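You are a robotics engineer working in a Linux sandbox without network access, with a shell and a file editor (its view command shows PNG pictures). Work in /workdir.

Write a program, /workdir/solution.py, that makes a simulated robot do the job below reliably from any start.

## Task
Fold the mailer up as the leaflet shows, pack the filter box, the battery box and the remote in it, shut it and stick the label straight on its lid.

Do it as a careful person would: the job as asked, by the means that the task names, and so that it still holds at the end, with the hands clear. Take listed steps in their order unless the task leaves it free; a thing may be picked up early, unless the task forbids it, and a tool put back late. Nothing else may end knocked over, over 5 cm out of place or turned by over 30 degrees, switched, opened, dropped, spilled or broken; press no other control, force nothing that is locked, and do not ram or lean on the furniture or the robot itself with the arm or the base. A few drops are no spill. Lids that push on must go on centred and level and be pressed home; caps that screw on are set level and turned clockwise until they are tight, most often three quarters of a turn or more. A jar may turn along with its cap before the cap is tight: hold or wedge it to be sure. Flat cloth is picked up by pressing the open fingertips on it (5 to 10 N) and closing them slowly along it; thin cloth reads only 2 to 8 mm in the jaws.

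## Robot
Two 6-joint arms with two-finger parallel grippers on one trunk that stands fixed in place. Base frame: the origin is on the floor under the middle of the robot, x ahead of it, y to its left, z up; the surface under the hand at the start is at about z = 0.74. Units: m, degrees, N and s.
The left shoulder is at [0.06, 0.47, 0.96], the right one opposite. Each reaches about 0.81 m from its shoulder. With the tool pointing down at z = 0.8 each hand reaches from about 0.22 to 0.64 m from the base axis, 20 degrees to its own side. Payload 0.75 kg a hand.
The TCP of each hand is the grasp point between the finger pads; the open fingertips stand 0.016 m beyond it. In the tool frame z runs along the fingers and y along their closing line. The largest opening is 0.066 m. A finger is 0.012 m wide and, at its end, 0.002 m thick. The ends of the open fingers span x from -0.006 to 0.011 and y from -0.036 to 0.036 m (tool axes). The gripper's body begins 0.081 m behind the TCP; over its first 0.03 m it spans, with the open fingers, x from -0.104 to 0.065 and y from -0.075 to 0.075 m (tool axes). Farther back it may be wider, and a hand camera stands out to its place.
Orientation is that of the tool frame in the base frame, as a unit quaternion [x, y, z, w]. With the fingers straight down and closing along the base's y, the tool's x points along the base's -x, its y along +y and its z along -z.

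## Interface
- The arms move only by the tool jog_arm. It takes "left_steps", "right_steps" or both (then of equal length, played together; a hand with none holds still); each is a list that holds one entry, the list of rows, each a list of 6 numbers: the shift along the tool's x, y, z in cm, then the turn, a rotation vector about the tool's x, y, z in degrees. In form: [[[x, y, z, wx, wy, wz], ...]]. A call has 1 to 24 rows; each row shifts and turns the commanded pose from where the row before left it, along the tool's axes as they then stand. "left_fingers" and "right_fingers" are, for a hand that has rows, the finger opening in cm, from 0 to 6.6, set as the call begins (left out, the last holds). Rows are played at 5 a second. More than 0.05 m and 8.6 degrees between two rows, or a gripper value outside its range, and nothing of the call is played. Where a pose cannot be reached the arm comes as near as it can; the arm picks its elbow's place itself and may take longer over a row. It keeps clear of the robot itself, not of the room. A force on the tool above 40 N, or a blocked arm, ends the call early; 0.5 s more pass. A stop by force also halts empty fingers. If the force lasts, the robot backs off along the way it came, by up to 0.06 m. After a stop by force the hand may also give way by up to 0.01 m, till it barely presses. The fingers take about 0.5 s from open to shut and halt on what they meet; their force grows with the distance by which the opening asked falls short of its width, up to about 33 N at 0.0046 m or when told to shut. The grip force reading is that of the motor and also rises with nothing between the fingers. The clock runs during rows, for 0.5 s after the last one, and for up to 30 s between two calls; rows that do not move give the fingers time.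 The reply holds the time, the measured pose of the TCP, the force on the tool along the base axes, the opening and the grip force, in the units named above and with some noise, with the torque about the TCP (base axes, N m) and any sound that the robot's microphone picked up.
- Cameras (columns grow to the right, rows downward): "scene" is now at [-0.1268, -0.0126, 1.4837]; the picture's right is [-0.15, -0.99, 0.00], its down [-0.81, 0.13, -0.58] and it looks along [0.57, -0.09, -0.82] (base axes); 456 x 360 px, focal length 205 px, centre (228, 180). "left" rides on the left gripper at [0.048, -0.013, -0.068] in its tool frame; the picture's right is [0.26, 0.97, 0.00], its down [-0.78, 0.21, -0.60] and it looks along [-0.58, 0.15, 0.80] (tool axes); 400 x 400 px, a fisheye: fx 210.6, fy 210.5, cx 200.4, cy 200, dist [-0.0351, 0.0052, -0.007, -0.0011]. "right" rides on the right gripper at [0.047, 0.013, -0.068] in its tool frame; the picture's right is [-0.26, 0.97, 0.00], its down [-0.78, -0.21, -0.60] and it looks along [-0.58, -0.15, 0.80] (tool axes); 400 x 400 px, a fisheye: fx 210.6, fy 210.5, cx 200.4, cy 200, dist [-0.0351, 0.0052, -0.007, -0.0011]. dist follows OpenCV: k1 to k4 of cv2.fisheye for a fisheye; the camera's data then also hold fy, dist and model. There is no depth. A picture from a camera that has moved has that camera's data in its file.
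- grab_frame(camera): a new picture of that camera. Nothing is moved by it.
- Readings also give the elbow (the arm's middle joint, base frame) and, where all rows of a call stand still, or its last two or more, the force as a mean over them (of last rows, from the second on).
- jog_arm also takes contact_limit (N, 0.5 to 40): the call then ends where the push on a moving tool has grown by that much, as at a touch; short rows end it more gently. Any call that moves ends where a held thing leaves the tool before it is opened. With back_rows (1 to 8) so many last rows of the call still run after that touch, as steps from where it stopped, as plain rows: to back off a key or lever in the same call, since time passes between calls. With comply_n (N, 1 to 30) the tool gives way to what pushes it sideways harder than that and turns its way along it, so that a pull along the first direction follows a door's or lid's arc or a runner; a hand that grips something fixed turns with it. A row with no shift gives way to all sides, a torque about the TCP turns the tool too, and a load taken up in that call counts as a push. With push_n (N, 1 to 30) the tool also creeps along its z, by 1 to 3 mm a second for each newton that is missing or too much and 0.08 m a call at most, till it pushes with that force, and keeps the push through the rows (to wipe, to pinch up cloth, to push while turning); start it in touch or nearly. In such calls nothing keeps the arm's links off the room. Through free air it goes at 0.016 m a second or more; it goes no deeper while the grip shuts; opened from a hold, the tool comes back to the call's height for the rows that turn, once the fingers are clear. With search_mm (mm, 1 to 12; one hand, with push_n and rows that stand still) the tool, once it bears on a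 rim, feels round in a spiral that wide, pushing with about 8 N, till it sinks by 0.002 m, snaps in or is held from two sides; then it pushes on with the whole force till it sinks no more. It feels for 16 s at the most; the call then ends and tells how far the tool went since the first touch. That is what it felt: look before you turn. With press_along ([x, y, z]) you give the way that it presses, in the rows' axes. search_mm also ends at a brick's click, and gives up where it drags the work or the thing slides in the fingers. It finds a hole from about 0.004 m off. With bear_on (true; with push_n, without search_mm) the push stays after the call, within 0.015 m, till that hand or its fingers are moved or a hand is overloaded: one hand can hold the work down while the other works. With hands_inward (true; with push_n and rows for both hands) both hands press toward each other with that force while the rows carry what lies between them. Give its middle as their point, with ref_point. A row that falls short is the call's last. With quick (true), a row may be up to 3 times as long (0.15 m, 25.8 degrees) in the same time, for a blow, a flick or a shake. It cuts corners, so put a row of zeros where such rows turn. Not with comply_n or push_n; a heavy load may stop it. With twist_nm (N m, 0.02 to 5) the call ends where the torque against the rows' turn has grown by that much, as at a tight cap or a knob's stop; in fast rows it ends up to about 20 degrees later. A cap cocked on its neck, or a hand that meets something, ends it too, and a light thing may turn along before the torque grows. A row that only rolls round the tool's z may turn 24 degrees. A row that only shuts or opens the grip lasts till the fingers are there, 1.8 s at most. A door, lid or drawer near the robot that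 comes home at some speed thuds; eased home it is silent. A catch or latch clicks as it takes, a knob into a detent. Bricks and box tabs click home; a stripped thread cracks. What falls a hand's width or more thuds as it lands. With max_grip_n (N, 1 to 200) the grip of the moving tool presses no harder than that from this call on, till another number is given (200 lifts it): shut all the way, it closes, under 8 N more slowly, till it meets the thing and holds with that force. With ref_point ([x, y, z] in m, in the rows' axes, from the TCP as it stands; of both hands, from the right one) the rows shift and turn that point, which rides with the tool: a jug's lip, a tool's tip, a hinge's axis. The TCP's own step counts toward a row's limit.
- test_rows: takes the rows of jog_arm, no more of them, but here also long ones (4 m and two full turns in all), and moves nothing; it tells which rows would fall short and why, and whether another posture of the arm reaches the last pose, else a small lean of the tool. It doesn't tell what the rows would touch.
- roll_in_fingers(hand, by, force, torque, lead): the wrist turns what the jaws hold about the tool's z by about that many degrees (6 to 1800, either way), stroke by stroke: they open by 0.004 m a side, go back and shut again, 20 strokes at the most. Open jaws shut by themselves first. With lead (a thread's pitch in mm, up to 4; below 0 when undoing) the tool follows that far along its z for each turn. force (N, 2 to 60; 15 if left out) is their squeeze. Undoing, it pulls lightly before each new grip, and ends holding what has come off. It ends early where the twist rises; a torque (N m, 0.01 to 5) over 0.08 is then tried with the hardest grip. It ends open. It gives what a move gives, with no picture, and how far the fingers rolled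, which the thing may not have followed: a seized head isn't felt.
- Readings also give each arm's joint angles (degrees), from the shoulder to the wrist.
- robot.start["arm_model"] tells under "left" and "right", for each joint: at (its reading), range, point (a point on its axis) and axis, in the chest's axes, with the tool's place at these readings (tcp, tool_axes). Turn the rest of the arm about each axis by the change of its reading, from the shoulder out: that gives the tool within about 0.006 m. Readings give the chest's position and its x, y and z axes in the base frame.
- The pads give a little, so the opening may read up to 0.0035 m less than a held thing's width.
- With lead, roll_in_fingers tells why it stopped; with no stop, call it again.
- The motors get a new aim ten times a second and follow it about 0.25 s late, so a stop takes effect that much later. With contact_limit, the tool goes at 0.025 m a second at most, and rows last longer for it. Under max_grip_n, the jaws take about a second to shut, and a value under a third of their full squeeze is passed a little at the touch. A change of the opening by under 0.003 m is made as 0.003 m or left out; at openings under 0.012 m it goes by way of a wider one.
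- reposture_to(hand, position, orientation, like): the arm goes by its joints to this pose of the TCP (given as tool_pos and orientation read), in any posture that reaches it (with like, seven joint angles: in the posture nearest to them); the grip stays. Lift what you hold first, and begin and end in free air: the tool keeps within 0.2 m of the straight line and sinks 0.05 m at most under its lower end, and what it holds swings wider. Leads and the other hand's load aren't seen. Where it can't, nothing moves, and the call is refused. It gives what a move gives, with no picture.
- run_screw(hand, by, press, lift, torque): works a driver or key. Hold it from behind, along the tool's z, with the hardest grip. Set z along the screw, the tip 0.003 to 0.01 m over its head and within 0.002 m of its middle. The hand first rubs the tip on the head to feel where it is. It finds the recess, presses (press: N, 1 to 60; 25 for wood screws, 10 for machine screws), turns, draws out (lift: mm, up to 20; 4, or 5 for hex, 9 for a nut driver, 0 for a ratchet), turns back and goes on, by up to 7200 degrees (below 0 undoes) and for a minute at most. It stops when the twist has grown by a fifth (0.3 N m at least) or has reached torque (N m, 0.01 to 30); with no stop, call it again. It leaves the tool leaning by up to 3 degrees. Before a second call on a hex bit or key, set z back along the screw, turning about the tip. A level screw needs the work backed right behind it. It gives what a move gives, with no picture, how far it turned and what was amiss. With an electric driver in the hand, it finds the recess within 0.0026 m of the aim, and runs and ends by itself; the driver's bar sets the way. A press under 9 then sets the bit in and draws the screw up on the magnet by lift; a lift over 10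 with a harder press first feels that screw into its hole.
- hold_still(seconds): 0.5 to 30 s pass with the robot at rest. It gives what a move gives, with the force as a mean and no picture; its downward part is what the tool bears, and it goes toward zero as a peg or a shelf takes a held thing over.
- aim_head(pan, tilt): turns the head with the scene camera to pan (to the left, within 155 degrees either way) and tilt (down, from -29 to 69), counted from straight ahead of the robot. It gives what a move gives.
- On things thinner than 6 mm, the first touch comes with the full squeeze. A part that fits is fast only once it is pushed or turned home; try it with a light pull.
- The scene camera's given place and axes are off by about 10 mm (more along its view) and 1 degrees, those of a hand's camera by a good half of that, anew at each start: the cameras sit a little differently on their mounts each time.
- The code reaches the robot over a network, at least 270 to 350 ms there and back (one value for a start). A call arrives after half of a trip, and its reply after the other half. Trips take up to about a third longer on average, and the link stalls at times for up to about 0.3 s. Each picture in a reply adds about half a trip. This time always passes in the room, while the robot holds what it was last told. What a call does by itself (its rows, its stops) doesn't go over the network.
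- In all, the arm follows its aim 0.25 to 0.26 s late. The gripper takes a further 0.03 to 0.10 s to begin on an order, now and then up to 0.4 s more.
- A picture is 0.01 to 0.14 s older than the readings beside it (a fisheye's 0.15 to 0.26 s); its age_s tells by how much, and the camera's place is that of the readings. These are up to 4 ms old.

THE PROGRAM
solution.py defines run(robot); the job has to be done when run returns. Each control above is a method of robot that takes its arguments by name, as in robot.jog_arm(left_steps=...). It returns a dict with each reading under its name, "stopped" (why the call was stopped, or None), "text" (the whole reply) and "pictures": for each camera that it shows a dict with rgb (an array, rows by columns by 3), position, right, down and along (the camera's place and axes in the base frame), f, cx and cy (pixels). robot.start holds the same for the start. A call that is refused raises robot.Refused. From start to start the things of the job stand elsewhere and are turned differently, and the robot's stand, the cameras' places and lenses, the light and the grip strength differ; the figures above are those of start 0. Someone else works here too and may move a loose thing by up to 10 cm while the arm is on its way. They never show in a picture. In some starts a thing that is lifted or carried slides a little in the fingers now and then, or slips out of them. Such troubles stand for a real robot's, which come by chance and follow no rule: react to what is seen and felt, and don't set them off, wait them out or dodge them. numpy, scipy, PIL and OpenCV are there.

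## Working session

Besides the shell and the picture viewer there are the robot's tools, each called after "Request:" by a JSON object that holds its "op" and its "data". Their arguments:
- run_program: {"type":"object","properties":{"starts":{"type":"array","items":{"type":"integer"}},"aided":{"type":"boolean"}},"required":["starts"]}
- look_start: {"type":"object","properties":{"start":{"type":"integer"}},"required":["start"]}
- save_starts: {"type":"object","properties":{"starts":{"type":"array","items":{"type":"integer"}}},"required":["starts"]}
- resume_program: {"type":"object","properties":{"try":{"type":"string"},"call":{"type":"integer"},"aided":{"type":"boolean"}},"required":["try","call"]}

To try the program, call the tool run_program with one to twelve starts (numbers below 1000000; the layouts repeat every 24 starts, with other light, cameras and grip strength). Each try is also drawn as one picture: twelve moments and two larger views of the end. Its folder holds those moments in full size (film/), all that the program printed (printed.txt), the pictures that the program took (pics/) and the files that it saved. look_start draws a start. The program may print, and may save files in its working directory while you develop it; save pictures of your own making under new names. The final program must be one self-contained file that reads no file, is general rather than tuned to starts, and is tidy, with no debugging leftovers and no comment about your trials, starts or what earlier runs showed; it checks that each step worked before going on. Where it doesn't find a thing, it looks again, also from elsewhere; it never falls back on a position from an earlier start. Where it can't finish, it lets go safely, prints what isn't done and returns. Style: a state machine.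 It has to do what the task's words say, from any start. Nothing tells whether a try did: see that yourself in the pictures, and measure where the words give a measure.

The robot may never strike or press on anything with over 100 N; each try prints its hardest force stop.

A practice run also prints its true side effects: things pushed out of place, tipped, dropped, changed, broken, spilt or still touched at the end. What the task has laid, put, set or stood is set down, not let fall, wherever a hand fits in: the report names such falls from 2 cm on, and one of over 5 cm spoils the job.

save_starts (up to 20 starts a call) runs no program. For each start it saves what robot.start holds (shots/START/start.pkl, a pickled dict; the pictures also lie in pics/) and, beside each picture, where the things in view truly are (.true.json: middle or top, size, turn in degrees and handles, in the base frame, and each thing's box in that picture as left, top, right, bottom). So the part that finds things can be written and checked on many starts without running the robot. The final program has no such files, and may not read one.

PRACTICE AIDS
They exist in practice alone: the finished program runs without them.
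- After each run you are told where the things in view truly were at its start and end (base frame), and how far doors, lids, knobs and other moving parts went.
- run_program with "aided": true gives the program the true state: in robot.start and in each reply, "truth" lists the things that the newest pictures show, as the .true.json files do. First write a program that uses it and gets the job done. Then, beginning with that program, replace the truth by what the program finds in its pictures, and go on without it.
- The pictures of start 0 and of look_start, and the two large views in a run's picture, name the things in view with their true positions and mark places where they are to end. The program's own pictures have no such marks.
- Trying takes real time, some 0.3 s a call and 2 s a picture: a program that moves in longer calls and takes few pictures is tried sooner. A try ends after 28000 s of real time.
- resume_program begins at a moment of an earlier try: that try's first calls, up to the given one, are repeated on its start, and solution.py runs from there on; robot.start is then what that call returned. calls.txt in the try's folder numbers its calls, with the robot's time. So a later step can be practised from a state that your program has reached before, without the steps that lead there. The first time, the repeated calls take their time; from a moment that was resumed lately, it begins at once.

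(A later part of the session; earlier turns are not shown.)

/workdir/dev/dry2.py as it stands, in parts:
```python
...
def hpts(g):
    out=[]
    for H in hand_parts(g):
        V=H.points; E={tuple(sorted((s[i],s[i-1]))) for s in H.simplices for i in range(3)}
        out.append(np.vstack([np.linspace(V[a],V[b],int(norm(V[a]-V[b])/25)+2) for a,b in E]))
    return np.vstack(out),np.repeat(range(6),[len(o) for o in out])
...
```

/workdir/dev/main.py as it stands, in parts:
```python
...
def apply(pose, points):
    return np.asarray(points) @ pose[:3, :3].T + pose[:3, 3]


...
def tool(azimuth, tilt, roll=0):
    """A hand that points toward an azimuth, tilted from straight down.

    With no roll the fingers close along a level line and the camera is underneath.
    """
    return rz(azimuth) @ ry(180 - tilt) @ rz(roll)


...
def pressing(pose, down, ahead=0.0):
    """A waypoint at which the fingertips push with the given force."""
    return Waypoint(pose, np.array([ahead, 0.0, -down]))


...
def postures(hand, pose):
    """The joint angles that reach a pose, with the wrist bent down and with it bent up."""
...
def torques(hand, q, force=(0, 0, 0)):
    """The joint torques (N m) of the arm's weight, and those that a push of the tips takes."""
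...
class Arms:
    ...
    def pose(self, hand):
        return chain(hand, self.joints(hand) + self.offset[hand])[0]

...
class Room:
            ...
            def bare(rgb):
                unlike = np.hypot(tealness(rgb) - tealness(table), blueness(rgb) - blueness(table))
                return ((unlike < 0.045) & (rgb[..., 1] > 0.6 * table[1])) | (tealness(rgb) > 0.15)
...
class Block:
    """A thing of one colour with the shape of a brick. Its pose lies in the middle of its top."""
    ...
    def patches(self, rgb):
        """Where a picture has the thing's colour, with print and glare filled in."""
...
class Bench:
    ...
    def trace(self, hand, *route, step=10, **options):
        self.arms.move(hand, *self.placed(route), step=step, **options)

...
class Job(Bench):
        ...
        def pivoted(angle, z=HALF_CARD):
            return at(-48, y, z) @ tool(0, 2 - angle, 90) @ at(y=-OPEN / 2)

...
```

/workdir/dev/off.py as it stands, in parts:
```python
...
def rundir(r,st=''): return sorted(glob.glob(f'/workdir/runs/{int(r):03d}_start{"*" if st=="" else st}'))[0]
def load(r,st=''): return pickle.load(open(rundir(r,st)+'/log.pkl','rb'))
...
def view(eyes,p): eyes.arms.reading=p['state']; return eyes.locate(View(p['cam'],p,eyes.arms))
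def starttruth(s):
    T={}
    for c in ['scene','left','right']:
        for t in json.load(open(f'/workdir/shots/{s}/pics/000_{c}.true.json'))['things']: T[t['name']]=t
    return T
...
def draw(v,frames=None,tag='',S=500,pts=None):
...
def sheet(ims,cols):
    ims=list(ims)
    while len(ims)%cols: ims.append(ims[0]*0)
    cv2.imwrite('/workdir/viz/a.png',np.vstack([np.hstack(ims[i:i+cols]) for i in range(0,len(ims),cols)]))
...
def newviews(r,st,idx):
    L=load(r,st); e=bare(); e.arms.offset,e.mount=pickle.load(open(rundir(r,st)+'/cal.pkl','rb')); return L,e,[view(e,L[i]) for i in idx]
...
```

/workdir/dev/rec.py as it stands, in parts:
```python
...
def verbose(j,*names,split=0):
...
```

```bash
cd /workdir; grep -n -A16 "== pick up the remote" runs/074_start16/out.txt | cut -c1-200 | head -50; for s in 3 9 23; do echo S$s; grep -n -A14 "== shut the lid" runs/074_start$s/out.txt | cut -c1-200 | head -24; done
```

```text
110:== pick up the remote call 456 t962
111-159 pick_up/find/search remote q1.51 e[5 3 0] 1 tilt0 moved[-1 -2  0  0  0  0]
112-160 pick_up remote q0.75 e[ 4  0 -6] 0 tilt0 moved[ 0 -2 -6  0  0 -1]
113-161 pick_up remote q0.78 e[ 6  1 -8] 0 tilt0 moved[ 2  1 -2  0  0  0]
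114-   left gap 63.9
115-   left gap 63.4
116-Trying to pick up the remote: the fingers missed the remote.
117-164  (362,56,-1) a99 e(6,2,0)
118:== pick up the remote call 483 t1014
119-166 pick_up/find/search remote q1.45 e[5 3 0] 1 tilt0 moved[-1 -2  0  0  0  0]
120-167 pick_up remote q0.77 e[ 5  0 -6] 0 tilt0 moved[ 1 -2 -6  0  0  0]
121-168 pick_up remote q0.78 e[ 6  0 -8] 0 tilt0 moved[ 1  1 -3  0  0  0]
122-   left gap 64.5
123-   left gap 64.5
124-Trying to pick up the remote: the fingers missed the remote.
125-171  (362,56,-1) a99 e(6,2,0)
126:== pick up the remote call 510 t1065
127-173 pick_up/find/search remote q1.53 e[4 2 0] 1 tilt0 moved[-1  2  0  0  0  0]
128-174 pick_up remote q0.70 e[ 4  0 -5] 1 tilt0 moved[ 0 -2 -5  0  0  0]
129-175 pick_up remote q0.77 e[ 5  0 -8] 0 tilt0 moved[ 1  1 -3  0  0 -1]
130-   left gap 63.9
131-   left gap 65.6
132-Trying to pick up the remote: the fingers missed the remote.
133-178  (362,56,-1) a99 e(6,2,0)
134-== end call 537 t1116
S3
153:== shut the lid call 632 t1365
154-224 shut_lid/press/approach (376,-1,13) a97 e(-5,1,1)
155-227 shut_lid/approach (376,-0,13) a98 e(-5,1,1)
156-   gaps 0.0 36.2 d [-1  0 -1] [11  3 10]
157-230 shut_lid/confirm (376,-0,13) a97 e(-5,-0,0) lid=83 tuck=96 lt=91[79] li=88[99] rw=103[95]
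158-230 shut_lid/confirm (376,-0,13) a97 e(-5,-0,0)
159-Trying to shut the lid: the lid panel did not stay folded.
160-233  (376,0,13) a97 e(-5,0,0)
161-233  (376,0,13) a97 e(-5,0,0)
162:== shut the lid call 669 t1452
163-236 shut_lid/press/approach (376,1,13) a96 e(-5,1,0)
164-239 shut_lid/approach (377,1,14) a97 e(-4,1,1)
165-   gaps 0.0 36.2 d [-2  1 -2] [ 1  0 -2]
166-242 shut_lid/confirm (376,-1,13) a96 e(-5,-1,0) lid=92 tuck=88[95]
167-242 shut_lid/confirm (376,-1,13) a96 e(-5,-1,0)
168-== peel the label off call 696 t1517
169-244 peel_label/find/search label q1.76 e[-4  2  0] 1 tilt0 moved[-4  0  0  0  0 -1]
170-245 peel_label label q0.51 e[-2  0  0] -0 tilt0 moved[ 1 -2  0  0  0 -1]
171-247  .peel_l:1634 r[-130 -369 84] d[-1.4 -0.1 -3.7] g66.1 F11 back=91 box(-5,-1,0,t0) label[ 335 -422 818] -92.0 t0
172-249  .peel_l:1636 r[-135 -366 81] d[-0.8 1.2 -3.4] g44.1 F10 box(-5,-1,0,t0) label[ 335 -422 821] -92.0 t0
173-251  .peel_l:1636 r[-141 -365 81] d[-0.9 0.7 -1.8] g22.0 F10 box(-5,-1,0,t0) label[ 335 -422 825] -92.0 t0
174-253  .peel_l:1636 r[-141 -365 82] d[ 0.1 1. -0.4] g0.0 F6 box(-5,-1,0,t0) label[ 337 -423 828] -93.0 t10
175-255  .peel_l:1638 r[-144 -370 121] d[-2. 0.5 -3.1] g0.0 F12 box(-5,-1,0,t0) label[ 339 -423 850] -85.0 t42
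176-257  .peel_l:1639 r[-113 -372 189] d[-1. 1.8 -3.4] g0.0 F12 box(-5,-1,0,t0) label[ 357 -423 915] -95.0 t72
S9
150:== shut the lid call 614 t1252
151-233 shut_lid/press/approach (367,0,14) a99 e(1,-1,-1) rw=104
152-236 shut_lid/approach (366,-0,15) a99 e(0,-1,-0) tuck=57 lt=91[80] li=89[99]
153-   gaps 0.0 38.1 d [-2 -1 -1] [ 8  1 10]
154-239 shut_lid/confirm (364,11,15) a97 e(-0,-2,1) lid=82 tuck=97 lt=95[80] li=84[99] rw=103[95]
155-239 shut_lid/confirm (364,12,15) a97 e(-0,-1,1)
156-Trying to shut the lid: the lid panel did not stay folded.
157-242  (364,11,15) a97 e(-0,-2,1)
158-242  (364,12,15) a97 e(-0,-1,1)
159:== shut the lid call 651 t1334
160-245 shut_lid/press/approach (363,12,15) a97 e(-1,-1,1)
161-248 shut_lid/approach (364,12,15) a97 e(-0,-1,1)
162-   gaps 0.0 36.6 d [-2  0 -1] [-1 -2 -2]
163-251 shut_lid/confirm (364,12,15) a96 e(-0,-2,1) lid=91 tuck=88[95]
164-251 shut_lid/confirm (364,12,15) a97 e(-0,-2,1)
165-== peel the label off call 678 t1397
166-253 peel_label/find/search label q1.67 e[1 1 0] 1 tilt0 moved[-1 -1  0  0  0 -1]
167-254 peel_label label q0.66 e[1 0 0] 1 tilt0 moved[ 0 -2  0  0  0  0]
168-256  .peel_l:1634 r[-133 -337 88] d[-2.1 -0.8 0.1] g66.0 F10 front=89 back=91 box(-0,-2,1,t0) label[ 329 -378 820] -72.0 t0
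169-258  .peel_l:1636 r[-138 -338 86] d[-1.4 -1.3 0.9] g44.0 F5 box(-0,-2,1,t0) label[ 330 -378 822] -72.0 t0
170-260  .peel_l:1636 r[-145 -338 83] d[-2.4 -0.8 0.2] g22.0 F8 box(-0,-2,1,t0) label[ 332 -378 824] -72.0 t0
171-262  .peel_l:1636 r[-146 -338 83] d[-1.4 -0.1 0.7] g0.0 F10 box(-0,-2,1,t0) label[ 336 -377 828] -72.0 t5
172-264  .peel_l:1638 r[-144 -344 124] d[-0.6 -1.1 0.4] g0.0 F11 box(-0,-2,1,t0) label[ 339 -377 850] -64.0 t44
173-266  .peel_l:1639 r[-116 -335 193] d[-1.7 0.2 0.6] g0.0 F11 box(-0,-2,1,t0) label[ 349 -372 917] -75.0 t72
S23
144:== shut the lid call 580 t1263
145-206 shut_lid/press/approach (367,0,15) a99 e(-3,-2,-0)
146-209 shut_lid/approach (367,0,15) a99 e(-3,-1,-0) lt=95[80] li=84[99]
147-   gaps 0.0 36.7 d [ 1 -1  0] [10  3 10]
148-212 shut_lid/confirm (365,11,15) a97 e(-2,-3,0) lid=83 tuck=96 rw=103[95]
149-212 shut_lid/confirm (365,11,15) a97 e(-2,-3,0)
150-Trying to shut the lid: the lid panel did not stay folded.
151-215  (365,11,15) a97 e(-2,-3,0)
152-215  (365,11,15) a97 e(-2,-3,0)
153:== shut the lid call 617 t1350
154-218 shut_lid/press/approach (365,13,15) a97 e(-2,-1,-0)
155-221 shut_lid/approach (365,13,15) a96 e(-2,-1,-0)
156-   gaps 0.0 36.1 d [ 2 -1  0] [ 0  0 -2]
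157-224 shut_lid/confirm (363,24,16) a96 e(-3,-4,0) lid=92[88] tuck=88[95]
158-224 shut_lid/confirm (363,24,16) a97 e(-3,-4,-0)
159-== peel the label off call 644 t1414
160-226 peel_label/find/search label q1.82 e[-1 -1  0] -0 tilt0 moved[ 0 -1  0  0  0 -3]
161-227 peel_label label q0.68 e[-2  0  0] -1 tilt0 moved[0 1 0 0 0 0]
162-229  .peel_l:1634 r[ -79 -348 88] d[-0.4 1. 0.4] g65.8 F8 front=89 back=91 box(-3,-4,-0,t0) label[ 403 -360 820] -53.0 t0
163-231  .peel_l:1636 r[ -84 -350 85] d[0.4 0.5 0.7] g43.7 F12 box(-3,-4,-0,t0) label[ 405 -360 823] -53.0 t0
164-233  .peel_l:1636 r[ -90 -352 83] d[0.1 0.9 0.9] g21.8 F9 box(-3,-4,-0,t0) label[ 406 -360 826] -53.0 t3
165-235  .peel_l:1636 r[ -90 -353 83] d[1.6 0.6 1.5] g0.0 F11 box(-3,-4,-0,t0) label[ 412 -356 826] -56.0 t0
166-237  .peel_l:1638 r[ -89 -357 124] d[0.2 0.7 0.9] g0.0 F10 box(-3,-4,-0,t0) label[ 413 -355 846] -48.0 t43
167-239  .peel_l:1639 r[ -63 -341 193] d[0.2 2.5 1.5] g0.0 F12 box(-3,-4,-0,t0) label[ 425 -346 916] -59.0 t72
```

```bash
cd /workdir; dev/py <<'E'
L,e,V=newviews(74,16,[159,160,161])
ims=[]
B=Block('remote',SEATS['remote'].size,BOARD_Z+17,looks_dark)
for i,v in zip([159,160,161],V):
    b=L[i]['blocks'][-1]
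    ims.append(draw(v,None,str(i),500,apply(b[2],B.rim)))
for v in V:
    m=(B.patches(v.rgb)*255).astype(np.uint8)[::-1,::-1]
    ims.append(cv2.resize(np.dstack([m]*3),(500,500)))
sheet(ims,3)
E
grep -h "pick_up remote\|pick_up filter\|pick_up batter" runs/074_start*/out.txt | awk '{$1="";print}' | sort | cut -c1-100 | awk 'NR%2==0' | head -40
```

```text
 pick_up batter q0.99 e[ 4 -2 -2] -0 tilt0 moved[ 0 0 -2 0 0 0]
 pick_up batter q0.99 e[ 4 -4 -2] -0 tilt0 moved[ 0 0 -2 0 0 0]
 pick_up batter q0.99 e[ 4 2 -2] 0 tilt0 moved[0 0 0 0 0 0]
 pick_up batter q0.99 e[ 7 -3 0] -1 tilt0 moved[-1 0 0 0 0 0]
 pick_up batter q0.99 e[-6 0 -1] 1 tilt0 moved[-1 1 -1 0 0 0]
 pick_up batter q1.00 e[ 0 -1 0] 0 tilt0 moved[0 0 0 0 0 0]
 pick_up batter q1.00 e[ 0 8 -2] 1 tilt0 moved[ 0 0 -2 0 0 0]
 pick_up batter q1.00 e[ 4 2 -2] 0 tilt0 moved[ 0 0 -2 0 0 0]
 pick_up batter q1.00 e[ 7 -9 0] -1 tilt0 moved[-1 0 -1 0 0 0]
 pick_up batter q1.00 e[-6 0 0] 1 tilt0 moved[0 0 1 0 0 0]
 pick_up filter q0.99 e[ 0 7 -2] 1 tilt0 moved[ 0 0 -2 0 0 0]
 pick_up filter q0.99 e[ 2 3 -1] 1 tilt0 moved[0 0 0 0 0 0]
 pick_up filter q0.99 e[ 4 -3 -2] -1 tilt0 moved[0 0 0 0 0 0]
 pick_up filter q0.99 e[ 4 0 -2] 1 tilt0 moved[0 0 0 0 0 0]
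 pick_up filter q0.99 e[ 9 -3 -1] -0 tilt0 moved[ 1 1 -1 0 0 0]
 pick_up filter q0.99 e[-2 -2 1] 0 tilt0 moved[0 0 1 0 0 0]
 pick_up filter q1.00 e[ 2 3 -1] 1 tilt0 moved[ 0 0 -1 0 0 0]
 pick_up filter q1.00 e[ 4 -1 -2] -1 tilt0 moved[-1 0 -2 0 0 0]
 pick_up filter q1.00 e[-1 -2 0] -0 tilt0 moved[0 0 0 0 0 0]
 pick_up filter q1.00 e[-6 0 0] -0 tilt0 moved[0 0 1 0 0 0]
 pick_up remote q0.69 e[-2 -2 -2] -0 tilt0 moved[-1 0 -3 0 0 0]
 pick_up remote q0.72 e[-1 5 -6] 1 tilt0 moved[0 0 0 0 0 1]
 pick_up remote q0.72 e[-3 -1 -3] -0 tilt0 moved[-1 0 0 0 0 0]
 pick_up remote q0.77 e[ 5 0 -6] 0 tilt0 moved[ 1 -2 -6 0 0 0]
 pick_up remote q0.78 e[ 6 0 -8] 0 tilt0 moved[ 1 1 -3 0 0 0]
 pick_up remote q0.78 e[-1 -2 -4] 1 tilt0 moved[-1 1 -4 0 0 0]
 pick_up remote q0.80 e[ 2 2 -4] 1 tilt0 moved[-1 -1 -5 0 0 -1]
 pick_up remote q0.81 e[ 7 -7 -5] -1 tilt0 moved[-1 0 -1 0 0 1]
 pick_up remote q0.82 e[ 8 -5 -4] -1 tilt0 moved[-2 0 -5 0 0 -1]
 pick_up remote q0.85 e[ 3 -2 -6] -1 tilt0 moved[-2 -1 -6 0 0 0]
 pick_up remote q0.89 e[ 5 -7 -5] -2 tilt0 moved[-2 0 -6 0 0 0]
 pick_up remote q0.89 e[-7 0 -6] 1 tilt0 moved[ 0 0 -1 0 0 0]
```

View /workdir/viz/a.png

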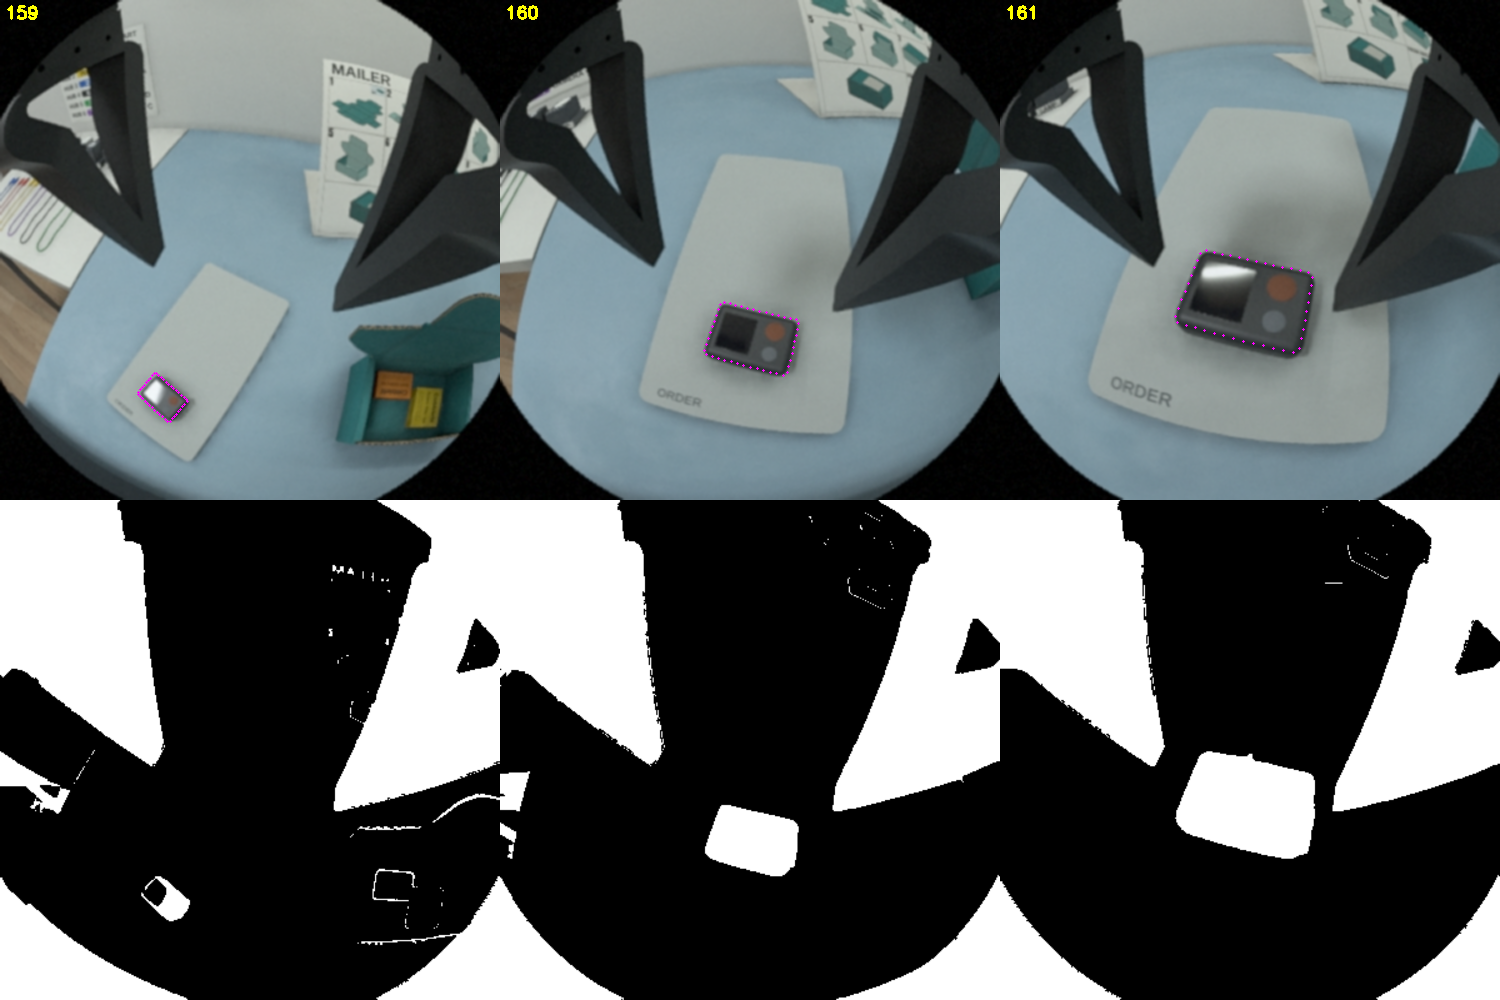

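```bash
cd /workdir; dev/py <<'E'
print(starttruth(16).get('remote'))
res={}
for st in (3,7,9,11,15,16,19,20,22,23):
    L=load(74,st); e=bare(); e.arms.offset,e.mount=pickle.load(open(rundir(74,st)+'/cal.pkl','rb'))
    idx={n:[i for i,p in enumerate(L) if p['tag']=='pick_up/take/<listcomp>' or p['tag'].startswith('pick_up/take')  if p.get('blocks') and p['blocks'][0][0]==n][:2] for n in SEATS}
    o=f'{st:2d} '
    for n in ('filter box','battery box'):
        o+=str([round(L[i]['blocks'][0][2][2,3]-BOARD_Z-SEATS[n].size[2],1) for i in idx[n]])
    V=[view(e,L[i]) for i in idx['remote']]
    for size in ((38,54,17),(36,52,17),(36,53,14),(35,52,17)):
        B=Block('remote',size,0,looks_dark); B.pose=L[idx['remote'][0]]['blocks'][0][1]
        o+=' |'
        for v in V:
            q=B.fit([v],B.pose,3); o+=f' {B.pose[2,3]-BOARD_Z-17:.1f}({q:.2f})'
    print(o)
E
```

```text
{'name': 'remote', 'centre': [0.309, 0.361, 0.756], 'size': [0.054, 0.038, 0.017], 'yaw': -111.0, 'tilt': 0, 'foot_top_z': [0.748, 0.765], 'box': [350, 81, 377, 110]}
 3 [np.float64(-1.0), np.float64(-0.5)][np.float64(-1.2), np.float64(-0.5)] | -5.6(0.89) -6.1(0.89) | -0.8(0.96) -1.5(0.91) | -1.7(0.95) -2.2(0.88) | 0.7(0.97) -0.3(0.92)
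 7 [np.float64(-2.3), np.float64(-2.3)][np.float64(-2.0), np.float64(-2.6)] | -6.1(0.84) -6.5(0.72) | -1.7(0.95) -2.2(0.75) | -2.8(0.96) -3.6(0.81) | -0.5(0.98) -1.7(0.77)
 9 [np.float64(-0.4), np.float64(-0.2)][np.float64(-0.7), np.float64(-0.4)] | -4.4(0.78) -4.7(0.72) | -0.2(0.87) -0.7(0.76) | -1.3(0.90) -2.0(0.75) | 1.2(0.88) 0.1(0.77)
11 [np.float64(-1.5), np.float64(-1.0)][np.float64(-0.7), np.float64(-0.7)] | -4.7(0.82) -5.8(0.81) | -0.7(0.94) -2.0(0.88) | -1.3(0.96) -2.1(0.95) | 0.7(0.98) -0.7(0.95)
15 [np.float64(-1.5), np.float64(-1.3)][np.float64(-1.3), np.float64(-1.3)] | -5.0(0.80) -6.5(0.82) | -1.1(0.94) -2.1(0.89) | -2.0(0.96) -2.5(0.95) | 0.2(0.97) -1.0(0.96)
16 [np.float64(-2.1), np.float64(-1.8)][np.float64(-2.4), np.float64(-2.4)] | -6.2(0.75) -8.6(0.78) | -2.3(0.85) -3.9(0.80) | -2.2(0.83) -3.3(0.81) | -0.2(0.87) -1.8(0.81)
19 [np.float64(-1.2), np.float64(-0.4)][np.float64(-0.7), np.float64(-0.7)] | -5.7(0.89) -5.9(0.86) | -0.9(0.96) -1.3(0.90) | -1.8(0.96) -2.1(0.88) | 0.7(0.97) -0.3(0.90)
20 [np.float64(-2.3), np.float64(-2.2)][np.float64(-2.4), np.float64(-3.0)] | -6.2(0.85) -7.7(0.81) | -1.5(0.96) -3.2(0.91) | -2.6(0.93) -4.0(0.91) | -0.2(0.97) -2.0(0.92)
22 [np.float64(-2.7), np.float64(-2.4)][np.float64(-2.2), np.float64(-2.7)] | -6.5(0.79) -6.6(0.67) | -2.3(0.91) -3.0(0.70) | -3.4(0.90) -4.5(0.75) | -0.9(0.94) -2.8(0.74)
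23 [np.float64(0.6), np.float64(1.4)][np.float64(1.7), np.float64(2.3)] | -2.8(0.69) -3.2(0.72) | 0.5(0.77) 0.4(0.77) | -0.7(0.76) -0.8(0.83) | 1.4(0.76) 1.0(0.83)
```

```bash
cd /workdir; dev/py <<'E'
y=-70
A=at(-20, y + 85, 2.5) @ tool(-90, 45, -90)
for a in range(0,49,8):
    B=at(-48, y, 1.5) @ tool(0, 2 - a, 90) @ at(y=-OPEN / 2)
    P=at(396,-19,BASE_Z)@rz(4)@B
    q=postures(RIGHT,P)[0]
    pts,k=hpts(66); Z=apply(P,pts)[:,2]
    print(a,round(hh(A,0,B,66)),q.round(),[round(Z[k==i].min()-740) for i in range(6)], torques(RIGHT,q,(5,0,-22))[1].round(1))
E
for s in 4 5 7 20 23; do echo S$s; grep -n "stopped in row" runs/074_start$s/calls.txt | head -2 | cut -c1-300; done; sed -n 68,80p runs/074_start4/calls.txt | cut -c1-200; ls runs/074_start4
```

```text
0 28 [ 56.  38.  95.  -2.  46. 143.] [3, 1, 95, 89, 107, 127] [-1.9  9.4  3.8 -0.6 -0.4  0. ]
8 27 [ 53.  40.  90.   6.  55. 136.] [3, 10, 94, 92, 109, 129] [-1.9  9.4  3.6 -1.  -1.   0. ]
16 27 [ 50.  43.  83.  11.  64. 130.] [3, 19, 86, 91, 108, 126] [-1.9  9.4  3.3 -1.4 -1.6  0. ]
24 27 [ 48.  47.  76.  16.  74. 127.] [2, 28, 76, 89, 105, 121] [-1.9  9.3  3.  -1.7 -2.1  0. ]
32 27 [ 46.  52.  68.  20.  83. 125.] [2, 36, 64, 85, 99, 114] [-1.9  9.3  2.8 -2.  -2.6  0. ]
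40 30 [ 44.  58.  59.  23.  94. 125.] [2, 44, 52, 79, 92, 104] [-1.9  9.3  2.6 -2.2 -3.   0.1]
48 26 [ 42.  65.  48.  27. 104. 126.] [2, 50, 38, 72, 83, 93] [-1.9  9.2  2.4 -2.5 -3.3  0.1]
S4
S5
S7
S20
S23
68 173.9 s jog_arm
69 176.7 s jog_arm
70 177.0 s grab_frame
71 177.4 s grab_frame
72 177.9 s grab_frame
73 180.3 s jog_arm
74 183.3 s jog_arm
75 185.9 s jog_arm
76 188.3 s jog_arm
77 192.5 s jog_arm
78 195.8 s jog_arm
79 196.8 s reposture_to
80 197.8 s reposture_to
cal.pkl
calls.txt
film
film.png
log.pkl
marks.pkl
out.txt
pics
printed.txt
solution.py
```

```bash
cd /workdir; for s in 7 20 23; do echo S$s; grep -A12 "== lift the front" runs/074_start$s/out.txt | cut -c1-150 | head -16; done; grep -h "lift_front_wall/confirm" runs/074_start*/out.txt | grep front= | cut -c1-120; ls runs | tail -22
```

```text
S7
== lift the front wall call 60 t155
26 lift_front_wall/press/approach (393,-19,4) a99 e(6,5,1)
29 lift_front_wall/approach (393,-19,4) a98 e(5,6,1)
   right gap 65.3
   ! lift_front_wall stopped in row 19 (left hand): the force on the tool passed its limit at 40 N (the readings are from after the stop); the command
Trying to lift the front wall: an arm was stopped: stopped in row 19 (left hand): the force on the tool passed its limit at 40 N (the readings are fro
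32  (392,-13,3) a99 e(6,5,1) front=17
32  (392,-12,3) a99 e(6,6,1)
== lift the front wall call 91 t233
== fold the front wall call 91 t233
35 fold_front_wall/press/approach (392,-12,3) a99 e(6,6,1)
38 fold_front_wall/approach (391,-13,3) a98 e(5,6,1)
   gaps 0.0 66.0 d [ 1  2 -2] [-5  2  2]
41 fold_front_wall/confirm (396,-12,6) a98 e(6,7,1) front=84 lfe=-13 rfe=-3
41 fold_front_wall/confirm (396,-12,6) a98 e(6,7,1)
== fold the back wall call 120 t320
S20
== lift the front wall call 60 t152
26 lift_front_wall/press/approach (394,-26,1) a99 e(4,-3,0)
29 lift_front_wall/approach (394,-26,1) a97 e(3,-2,-1)
   right gap 59.6
   ! lift_front_wall stopped in row 14 (left hand): the force on the tool passed its limit at 40 N (the readings are from after the stop); the command
Trying to lift the front wall: an arm was stopped: stopped in row 14 (left hand): the force on the tool passed its limit at 40 N (the readings are fro
32  (394,-21,0) a98 e(4,-2,-1) front=19
32  (394,-21,0) a98 e(4,-2,-1)
== lift the front wall call 91 t228
== fold the front wall call 91 t228
35 fold_front_wall/press/approach (394,-21,0) a99 e(4,-2,-1)
38 fold_front_wall/approach (394,-21,0) a98 e(4,-2,-1)
   gaps 0.0 65.9 d [ 1  2 -1] [-4  3  3]
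41 fold_front_wall/confirm (398,-21,3) a98 e(4,-2,0) front=84 lfe=-12
41 fold_front_wall/confirm (398,-21,3) a98 e(4,-2,0)
== fold the back wall call 120 t315
S23
== lift the front wall call 59 t154
26 lift_front_wall/press/approach (392,-23,-4) a98 e(-3,-1,0)
29 lift_front_wall/approach (392,-23,-4) a96 e(-4,-1,0)
   right gap 65.2
   ! lift_front_wall stopped in row 15 (right hand): the force on the tool passed its limit at 40 N (the readings are from after the stop); the comman
Trying to lift the front wall: an arm was stopped: stopped in row 15 (right hand): the force on the tool passed its limit at 40 N (the readings are fr
32  (379,-38,9) a99 e(-2,-2,0) front=14
32  (379,-38,9) a99 e(-2,-2,0)
== lift the front wall call 90 t234
== fold the front wall call 90 t234
35 fold_front_wall/press/approach (378,-37,9) a99 e(-3,-1,0)
38 fold_front_wall/approach (378,-37,10) a97 e(-3,-2,1)
   gaps 0.0 66.1 d [1 3 0] [-4  0  2]
41 fold_front_wall/confirm (382,-37,12) a98 e(-3,-2,-0) front=84 lfe=-12
41 fold_front_wall/confirm (382,-37,12) a98 e(-3,-2,-0)
== fold the back wall call 119 t322
32 lift_front_wall/confirm (392,-27,-2) a97 e(4,-2,-1) front=20
32 lift_front_wall/confirm (393,-11,-5) a96 e(4,3,0) front=19
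32 lift_front_wall/confirm (389,-19,2) a95 e(6,1,1) front=19
32 lift_front_wall/confirm (400,-24,-4) a98 e(-0,-6,-1) front=19
32 lift_front_wall/confirm (396,-18,2) a93 e(-1,-4,-0) front=19
50 lift_front_wall/confirm (379,-24,11) a97 e(-5,1,0) front=20
32 lift_front_wall/confirm (385,-31,-7) a97 e(-1,0,0) front=19
067_start8
068_start0
069_start6
070_start0
071_start0
072_start6
073_start11
073_start21
073_start23
073_start6
074_start11
074_start15
074_start16
074_start19
074_start20
074_start22
074_start23
074_start3
074_start4
074_start5
074_start7
074_start9
```

```bash
cd /workdir; dev/ed <<'E'
sub('Seat((38, 54, 17), looks_dark','Seat((35.5, 52.5, 17), looks_dark')
sub('thing.size[1] + 6, GENTLE','thing.size[1] + 7, GENTLE')
sub('max(self.arms.gap(hand), 25))','max(self.arms.gap(hand) + 12, 25))')
sub('''        self.trace(RIGHT, *[pressing(pivoted(angle), 22, 5) for angle in range(3, 49, 3)])
''','''        self.trace(RIGHT, *[pressing(pivoted(angle), np.interp(angle, (18, 48), (22, 11)), 5)
                            for angle in range(3, 49, 3)])
''')
E
dev/mr <<'E'
verbose(j,'lift_front_wall',split=4)
go(j,'find','lift the front',3)
E
grep -A22 "== square" runs/074_start3/out.txt | cut -c1-170 | head -24
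```

```text
== square the blank call 40 t99
20 square_blank (319,-22,34) a97 e(-5,1,1)
23 square_blank (360,-23,20) a98 e(-5,1,1)
Trying to square the blank: the blank did not follow the fingers.
26  (360,-22,20) a98 e(-5,2,1)
== square the blank call 69 t171
29 square_blank (360,-23,20) a98 e(-5,1,1)
32 square_blank (372,-21,14) a98 e(-5,2,0)
Trying to square the blank: the blank did not follow the fingers.
35  (372,-21,14) a98 e(-5,2,0)
== square the blank call 97 t236
38 square_blank (372,-22,14) a98 e(-5,1,0)
41 square_blank (379,-21,11) a98 e(-6,2,1)
== lift the front wall call 116 t285
44 lift_front_wall/press/approach (379,-20,11) a97 e(-6,3,1)
47 lift_front_wall/approach (379,-22,11) a96 e(-5,1,1)
   right gap 65.3
50 lift_front_wall/confirm (379,-24,11) a97 e(-5,1,0) front=20
50 lift_front_wall/confirm (379,-24,11) a97 e(-5,1,0)
== fold the front wall call 143 t354
53 fold_front_wall/press/approach (379,-23,11) a98 e(-5,2,-0)
56 fold_front_wall/approach (379,-24,11) a98 e(-5,-0,0)
   gaps 0.0 66.1 d [-1  3 -2] [-5  4  3]
59 fold_front_wall/confirm (383,-22,14) a97 e(-5,1,1) front=84 lfe=-19
```

Request:
{"op": "run_program", "data": {"starts": [4,5,7,20], "aided": true}}

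```text
start 4: the program ran to its end; ended at 240 s after 133 calls; force stops 0; side effects: none; picture: runs/075_start4/film.png
truly, at the start (base frame, m): mailer middle [0.355, -0.018, 0.741], turned -63.0 degrees; filter box middle [0.461, 0.347, 0.756], turned 139.0 degrees; mailer inside top [0.359, -0.016, 0.743], turned -63.0 degrees; battery box middle [0.408, 0.286, 0.756], turned 146.0 degrees; remote middle [0.512, 0.404, 0.756], turned 133.0 degrees; label middle [0.3, -0.369, 0.815], turned -98.0 degrees; order board middle [0.465, 0.35, 0.744], turned 139.0 degrees; mailer front wall middle [0.281, -0.056, 0.741], turned to 0.0 degrees (shut 90.0, open 0.0); mailer back wall middle [0.429, 0.019, 0.741], turned to -0.0 degrees (shut 90.0, open 0.0); mailer right outer wall middle [0.409, -0.125, 0.741], turned to -0.0 degrees (shut 90.0, open 0.0); mailer right front ear middle [0.331, -0.151, 0.741], turned to -0.0 degrees (shut 90.0, open 0.0); mailer right back ear middle [0.476, -0.077, 0.741], turned to 0.0 degrees (shut 90.0, open 0.0); mailer left outer wall middle [0.301, 0.089, 0.741], turned to -0.0 degrees (shut 90.0, open 0.0); mailer left front ear middle [0.234, 0.041, 0.741], turned to -0.0 degrees (shut 90.0, open 0.0); mailer right wall top middle [0.425, -0.156, 0.741], turned to -0.0 degrees (shut 90.0, open 0.0); mailer left back ear middle [0.379, 0.114, 0.741], turned to 0.0 degrees (shut 90.0, open 0.0)
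truly, at the end (base frame, m): mailer middle [0.397, -0.02, 0.742], turned -84.0 degrees; filter box middle [0.461, 0.347, 0.756], turned 139.0 degrees; mailer inside top [0.401, -0.02, 0.743], turned -84.0 degrees; battery box middle [0.408, 0.286, 0.756], turned 146.0 degrees; label middle [0.3, -0.369, 0.815], turned -98.0 degrees; mailer left inner wall middle [0.378, 0.168, 0.742], turned to -0.0 degrees (shut 90.0, open 0.0); label feeder middle [0.348, -0.375, 0.777], turned -98.0 degrees; mailer right inner wall middle [0.416, -0.208, 0.742], turned to -0.0 degrees (shut 90.0, open 0.0); mailer left wall top middle [0.381, 0.134, 0.742], turned to 0.0 degrees (shut 90.0, open 0.0); mailer right front ear middle [0.328, -0.135, 0.748], turned to 0.0 degrees (shut 90.0, open 0.0); mailer right wall top middle [0.413, -0.174, 0.742], turned to 0.0 degrees (shut 90.0, open 0.0); mailer left outer wall middle [0.385, 0.099, 0.742], turned to 0.0 degrees (shut 90.0, open 0.0); mailer right outer wall middle [0.409, -0.14, 0.742], turned to 0.1 degrees (shut 90.0, open 0.0); mailer left front ear middle [0.305, 0.079, 0.748], turned to 0.0 degrees (shut 90.0, open 0.0); mailer left back ear middle [0.467, 0.095, 0.742], turned to 0.0 degrees (shut 90.0, open 0.0); order board middle [0.465, 0.35, 0.744], turned 139.0 degrees
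truly, parts that move: mailer front wall turns from 90 (shut) to 0 (open) degrees: 0 at the start, 0 to 36 on the way, 12.4 at the end; mailer back wall turns from 90 (shut) to 0 (open) degrees: -0 at the start, -0 to -0 on the way, -0 at the end; mailer right outer wall turns from 90 (shut) to 0 (open) degrees: -0 at the start, -0 to 0.1 on the way, 0.1 at the end; mailer right front ear turns from 90 (shut) to 0 (open) degrees: -0 at the start, -0 to -0 on the way, 0 at the end; mailer right back ear turns from 90 (shut) to 0 (open) degrees: 0 at the start, 0 to 0.1 on the way, 0.1 at the end; mailer left outer wall turns from 90 (shut) to 0 (open) degrees: -0 at the start, -0 to -0 on the way, 0 at the end; mailer left front ear turns from 90 (shut) to 0 (open) degrees: -0 at the start, -0 to -0 on the way, 0 at the end; mailer right wall top turns from 90 (shut) to 0 (open) degrees: -0 at the start, -0 to -0 on the way, 0 at the end

start 5: the program ran to its end; ended at 366 s after 207 calls; force stops 0; side effects: none; picture: runs/075_start5/film.png
truly, at the start (base frame, m): mailer middle [0.349, -0.001, 0.742], turned -90.0 degrees; filter box middle [0.467, 0.324, 0.756], turned -74.0 degrees; mailer inside top [0.353, -0.001, 0.743], turned -90.0 degrees; battery box middle [0.544, 0.345, 0.757], turned -68.0 degrees; remote middle [0.393, 0.303, 0.757], turned -81.0 degrees; label middle [0.306, -0.354, 0.815], turned -90.0 degrees; mailer right outer wall middle [0.348, -0.121, 0.742], turned to -0.0 degrees (shut 90.0, open 0.0); mailer back wall middle [0.432, -0.001, 0.741], turned to 0.0 degrees (shut 90.0, open 0.0); mailer right back ear middle [0.43, -0.109, 0.741], turned to 0.0 degrees (shut 90.0, open 0.0); mailer front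 wall middle [0.266, 0.0, 0.742], turned to -0.0 degrees (shut 90.0, open 0.0); mailer right front ear middle [0.267, -0.108, 0.742], turned to -0.0 degrees (shut 90.0, open 0.0); mailer right wall top middle [0.348, -0.156, 0.742], turned to -0.0 degrees (shut 90.0, open 0.0); mailer right inner wall middle [0.348, -0.19, 0.742], turned to -0.0 degrees (shut 90.0, open 0.0); mailer left inner wall middle [0.349, 0.188, 0.741], turned to -0.0 degrees (shut 90.0, open 0.0); mailer left wall top middle [0.349, 0.154, 0.742], turned to -0.0 degrees (shut 90.0, open 0.0); mailer lid middle [0.513, -0.002, 0.741], turned to -0.0 degrees (shut 90.0, open 0.0)
truly, at the end (base frame, m): mailer middle [0.391, -0.009, 0.742], turned -83.0 degrees; filter box middle [0.474, 0.319, 0.756], turned -71.0 degrees; mailer inside top [0.395, -0.009, 0.743], turned -83.0 degrees; remote middle [0.401, 0.295, 0.757], turned -78.0 degrees; label middle [0.306, -0.354, 0.815], turned -90.0 degrees; mailer left inner wall middle [0.368, 0.178, 0.742], turned to -0.1 degrees (shut 90.0, open 0.0); label feeder middle [0.354, -0.354, 0.777], turned -90.0 degrees; mailer right front ear middle [0.327, -0.125, 0.755], turned to 0.0 degrees (shut 90.0, open 0.0); mailer left wall top middle [0.373, 0.144, 0.742], turned to -0.0 degrees (shut 90.0, open 0.0); mailer right inner wall middle [0.414, -0.197, 0.742], turned to -0.0 degrees (shut 90.0, open 0.0); mailer right wall top middle [0.41, -0.163, 0.742], turned to 0.0 degrees (shut 90.0, open 0.0); mailer left front ear middle [0.301, 0.088, 0.755], turned to 0.0 degrees (shut 90.0, open 0.0); mailer left outer wall middle [0.377, 0.11, 0.742], turned to 0.0 degrees (shut 90.0, open 0.0); mailer right outer wall middle [0.406, -0.128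, 0.742], turned to 0.1 degrees (shut 90.0, open 0.0); order board middle [0.469, 0.318, 0.744], turned -72.0 degrees; mailer left back ear middle [0.459, 0.107, 0.742], turned to 0.0 degrees (shut 90.0, open 0.0)
truly, parts that move: mailer right outer wall turns from 90 (shut) to 0 (open) degrees: -0 at the start, -0 to 0.1 on the way, 0.1 at the end; mailer back wall turns from 90 (shut) to 0 (open) degrees: 0 at the start, 0 to 0 on the way, 0 at the end; mailer right back ear turns from 90 (shut) to 0 (open) degrees: 0 at the start, 0 to 0.1 on the way, 0.1 at the end; mailer front wall turns from 90 (shut) to 0 (open) degrees: -0 at the start, -0 to 58.1 on the way, 27.3 at the end; mailer right front ear turns from 90 (shut) to 0 (open) degrees: -0 at the start, -0 to -0 on the way, 0 at the end; mailer right wall top turns from 90 (shut) to 0 (open) degrees: -0 at the start, -0 to 0.1 on the way, 0 at the end; mailer right inner wall turns from 90 (shut) to 0 (open) degrees: -0 at the start, -0 to -0 on the way, -0 at the end; mailer left inner wall turns from 90 (shut) to 0 (open) degrees: -0 at the start, -0.1 to -0 on the way, -0.1 at the end

start 7: the program ran to its end; ended at 244 s after 128 calls; force stops 0; side effects: none; picture: runs/075_start7/film.png
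truly, at the start (base frame, m): mailer middle [0.32, -0.005, 0.741], turned -62.0 degrees; filter box middle [0.412, 0.323, 0.756], turned -81.0 degrees; mailer inside top [0.324, -0.003, 0.743], turned -62.0 degrees; battery box middle [0.491, 0.335, 0.756], turned -74.0 degrees; remote middle [0.336, 0.311, 0.756], turned -87.0 degrees; label middle [0.373, -0.392, 0.815], turned -91.0 degrees; mailer right outer wall middle [0.376, -0.111, 0.741], turned to -0.0 degrees (shut 90.0, open 0.0); mailer back wall middle [0.394, 0.034, 0.741], turned to -0.0 degrees (shut 90.0, open 0.0); mailer front wall middle [0.247, -0.043, 0.741], turned to 0.0 degrees (shut 90.0, open 0.0); mailer right back ear middle [0.443, -0.062, 0.741], turned to 0.0 degrees (shut 90.0, open 0.0); mailer right front ear middle [0.298, -0.138, 0.741], turned to -0.0 degrees (shut 90.0, open 0.0); mailer right wall top middle [0.393, -0.142, 0.741], turned to -0.0 degrees (shut 90.0, open 0.0); mailer left lid wing middle [0.419, 0.161, 0.741], turned to 0.0 degrees (shut 90.0, open 0.0); mailer left back ear middle [0.342, 0.129, 0.741], turned to 0.0 degrees (shut 90.0, open 0.0); mailer right inner wall middle [0.408, -0.172, 0.741], turned to -0.0 degrees (shut 90.0, open 0.0); mailer left outer wall middle [0.264, 0.102, 0.741], turned to -0.0 degrees (shut 90.0, open 0.0)
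truly, at the end (base frame, m): mailer middle [0.389, -0.025, 0.741], turned -86.0 degrees; filter box middle [0.412, 0.323, 0.756], turned -81.0 degrees; mailer inside top [0.393, -0.024, 0.743], turned -86.0 degrees; battery box middle [0.491, 0.335, 0.756], turned -74.0 degrees; remote middle [0.336, 0.311, 0.756], turned -87.0 degrees; label middle [0.373, -0.392, 0.815], turned -91.0 degrees; mailer left inner wall middle [0.377, 0.164, 0.742], turned to -0.0 degrees (shut 90.0, open 0.0); mailer left wall top middle [0.379, 0.13, 0.742], turned to 0.0 degrees (shut 90.0, open 0.0); mailer right inner wall middle [0.4, -0.213, 0.742], turned to -0.0 degrees (shut 90.0, open 0.0); mailer right front ear middle [0.316, -0.137, 0.752], turned to 0.0 degrees (shut 90.0, open 0.0); mailer right wall top middle [0.398, -0.179, 0.742], turned to 0.1 degrees (shut 90.0, open 0.0); mailer left front ear middle [0.303, 0.078, 0.752], turned to 0.0 degrees (shut 90.0, open 0.0); mailer left outer wall middle [0.381, 0.095, 0.742], turned to 0.0 degrees (shut 90.0, open 0.0); mailer right outer wall middle [0.396, -0.144, 0.742], turned to 0.1 degrees (shut 90.0, open 0.0); order board middle [0.407, 0.322, 0.744], turned -81.0 degrees; label feeder middle [0.421, -0.392, 0.777], turned -91.0 degrees
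truly, parts that move: mailer right outer wall turns from 90 (shut) to 0 (open) degrees: -0 at the start, -0 to 0.1 on the way, 0.1 at the end; mailer back wall turns from 90 (shut) to 0 (open) degrees: -0 at the start, -0 to -0 on the way, 0 at the end; mailer front wall turns from 90 (shut) to 0 (open) degrees: 0 at the start, 0 to 47.7 on the way, 21.4 at the end; mailer right back ear turns from 90 (shut) to 0 (open) degrees: 0 at the start, 0 to 0.1 on the way, 0.1 at the end; mailer right front ear turns from 90 (shut) to 0 (open) degrees: -0 at the start, -0 to -0 on the way, 0 at the end; mailer right wall top turns from 90 (shut) to 0 (open) degrees: -0 at the start, -0 to 0.1 on the way, 0.1 at the end; mailer left lid wing turns from 90 (shut) to 0 (open) degrees: 0 at the start, 0 to 0 on the way, 0 at the end; mailer left back ear turns from 90 (shut) to 0 (open) degrees: 0 at the start, 0 to 0 on the way, 0 at the end

start 20: the program ran to its end; ended at 246 s after 134 calls; force stops 0; side effects: none; picture: runs/075_start20/film.png
truly, at the start (base frame, m): mailer middle [0.324, -0.07, 0.741], turned -95.0 degrees; filter box middle [0.398, 0.291, 0.756], turned -77.0 degrees; mailer inside top [0.328, -0.07, 0.743], turned -95.0 degrees; battery box middle [0.477, 0.308, 0.756], turned -71.0 degrees; remote middle [0.323, 0.274, 0.756], turned -84.0 degrees; label middle [0.359, -0.431, 0.815], turned -108.0 degrees; mailer front wall middle [0.241, -0.063, 0.741], turned to 0.0 degrees (shut 90.0, open 0.0); mailer left inner wall middle [0.34, 0.118, 0.741], turned to -0.0 degrees (shut 90.0, open 0.0); mailer right front ear middle [0.233, -0.17, 0.741], turned to -0.0 degrees (shut 90.0, open 0.0); mailer left wall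 top middle [0.337, 0.084, 0.741], turned to -0.0 degrees (shut 90.0, open 0.0); mailer left front ear middle [0.252, 0.044, 0.741], turned to -0.0 degrees (shut 90.0, open 0.0); mailer right outer wall middle [0.313, -0.19, 0.741], turned to -0.0 degrees (shut 90.0, open 0.0); mailer back wall middle [0.407, -0.077, 0.741], turned to -0.0 degrees (shut 90.0, open 0.0); mailer left outer wall middle [0.334, 0.05, 0.741], turned to -0.0 degrees (shut 90.0, open 0.0); mailer right wall top middle [0.31, -0.224, 0.741], turned to -0.0 degrees (shut 90.0, open 0.0); mailer right back ear middle [0.396, -0.184, 0.741], turned to 0.0 degrees (shut 90.0, open 0.0)
truly, at the end (base frame, m): mailer middle [0.394, -0.021, 0.742], turned -88.0 degrees; filter box middle [0.398, 0.291, 0.756], turned -77.0 degrees; mailer inside top [0.398, -0.02, 0.743], turned -88.0 degrees; battery box middle [0.477, 0.308, 0.756], turned -71.0 degrees; remote middle [0.323, 0.274, 0.756], turned -84.0 degrees; label middle [0.359, -0.431, 0.815], turned -108.0 degrees; mailer left inner wall middle [0.388, 0.168, 0.742], turned to -0.0 degrees (shut 90.0, open 0.0); mailer right inner wall middle [0.4, -0.209, 0.742], turned to -0.0 degrees (shut 90.0, open 0.0); mailer left wall top middle [0.389, 0.134, 0.742], turned to 0.0 degrees (shut 90.0, open 0.0); order board middle [0.393, 0.29, 0.744], turned -78.0 degrees; mailer right wall top middle [0.399, -0.175, 0.742], turned to 0.1 degrees (shut 90.0, open 0.0); mailer right front ear middle [0.318, -0.131, 0.751], turned to 0.0 degrees (shut 90.0, open 0.0); mailer left front ear middle [0.311, 0.084, 0.751], turned to 0.0 degrees (shut 90.0, open 0.0); mailer left outer wall middle [0.39, 0.099, 0.742], turned to 0.0 degrees (shut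 90.0, open 0.0); mailer right outer wall middle [0.398, -0.141, 0.742], turned to 0.1 degrees (shut 90.0, open 0.0); mailer left back ear middle [0.472, 0.09, 0.742], turned to 0.0 degrees (shut 90.0, open 0.0)
truly, parts that move: mailer front wall turns from 90 (shut) to 0 (open) degrees: 0 at the start, 0 to 35.9 on the way, 18.4 at the end; mailer left inner wall turns from 90 (shut) to 0 (open) degrees: -0 at the start, -0 to -0 on the way, -0 at the end; mailer right front ear turns from 90 (shut) to 0 (open) degrees: -0 at the start, -0 to -0 on the way, 0 at the end; mailer left wall top turns from 90 (shut) to 0 (open) degrees: -0 at the start, -0 to -0 on the way, 0 at the end; mailer left front ear turns from 90 (shut) to 0 (open) degrees: -0 at the start, -0 to -0 on the way, 0 at the end; mailer right outer wall turns from 90 (shut) to 0 (open) degrees: -0 at the start, -0 to 0.1 on the way, 0.1 at the end; mailer back wall turns from 90 (shut) to 0 (open) degrees: -0 at the start, -0 to -0 on the way, -0 at the end; mailer left outer wall turns from 90 (shut) to 0 (open) degrees: -0 at the start, -0 to -0 on the way, 0 at the end
```

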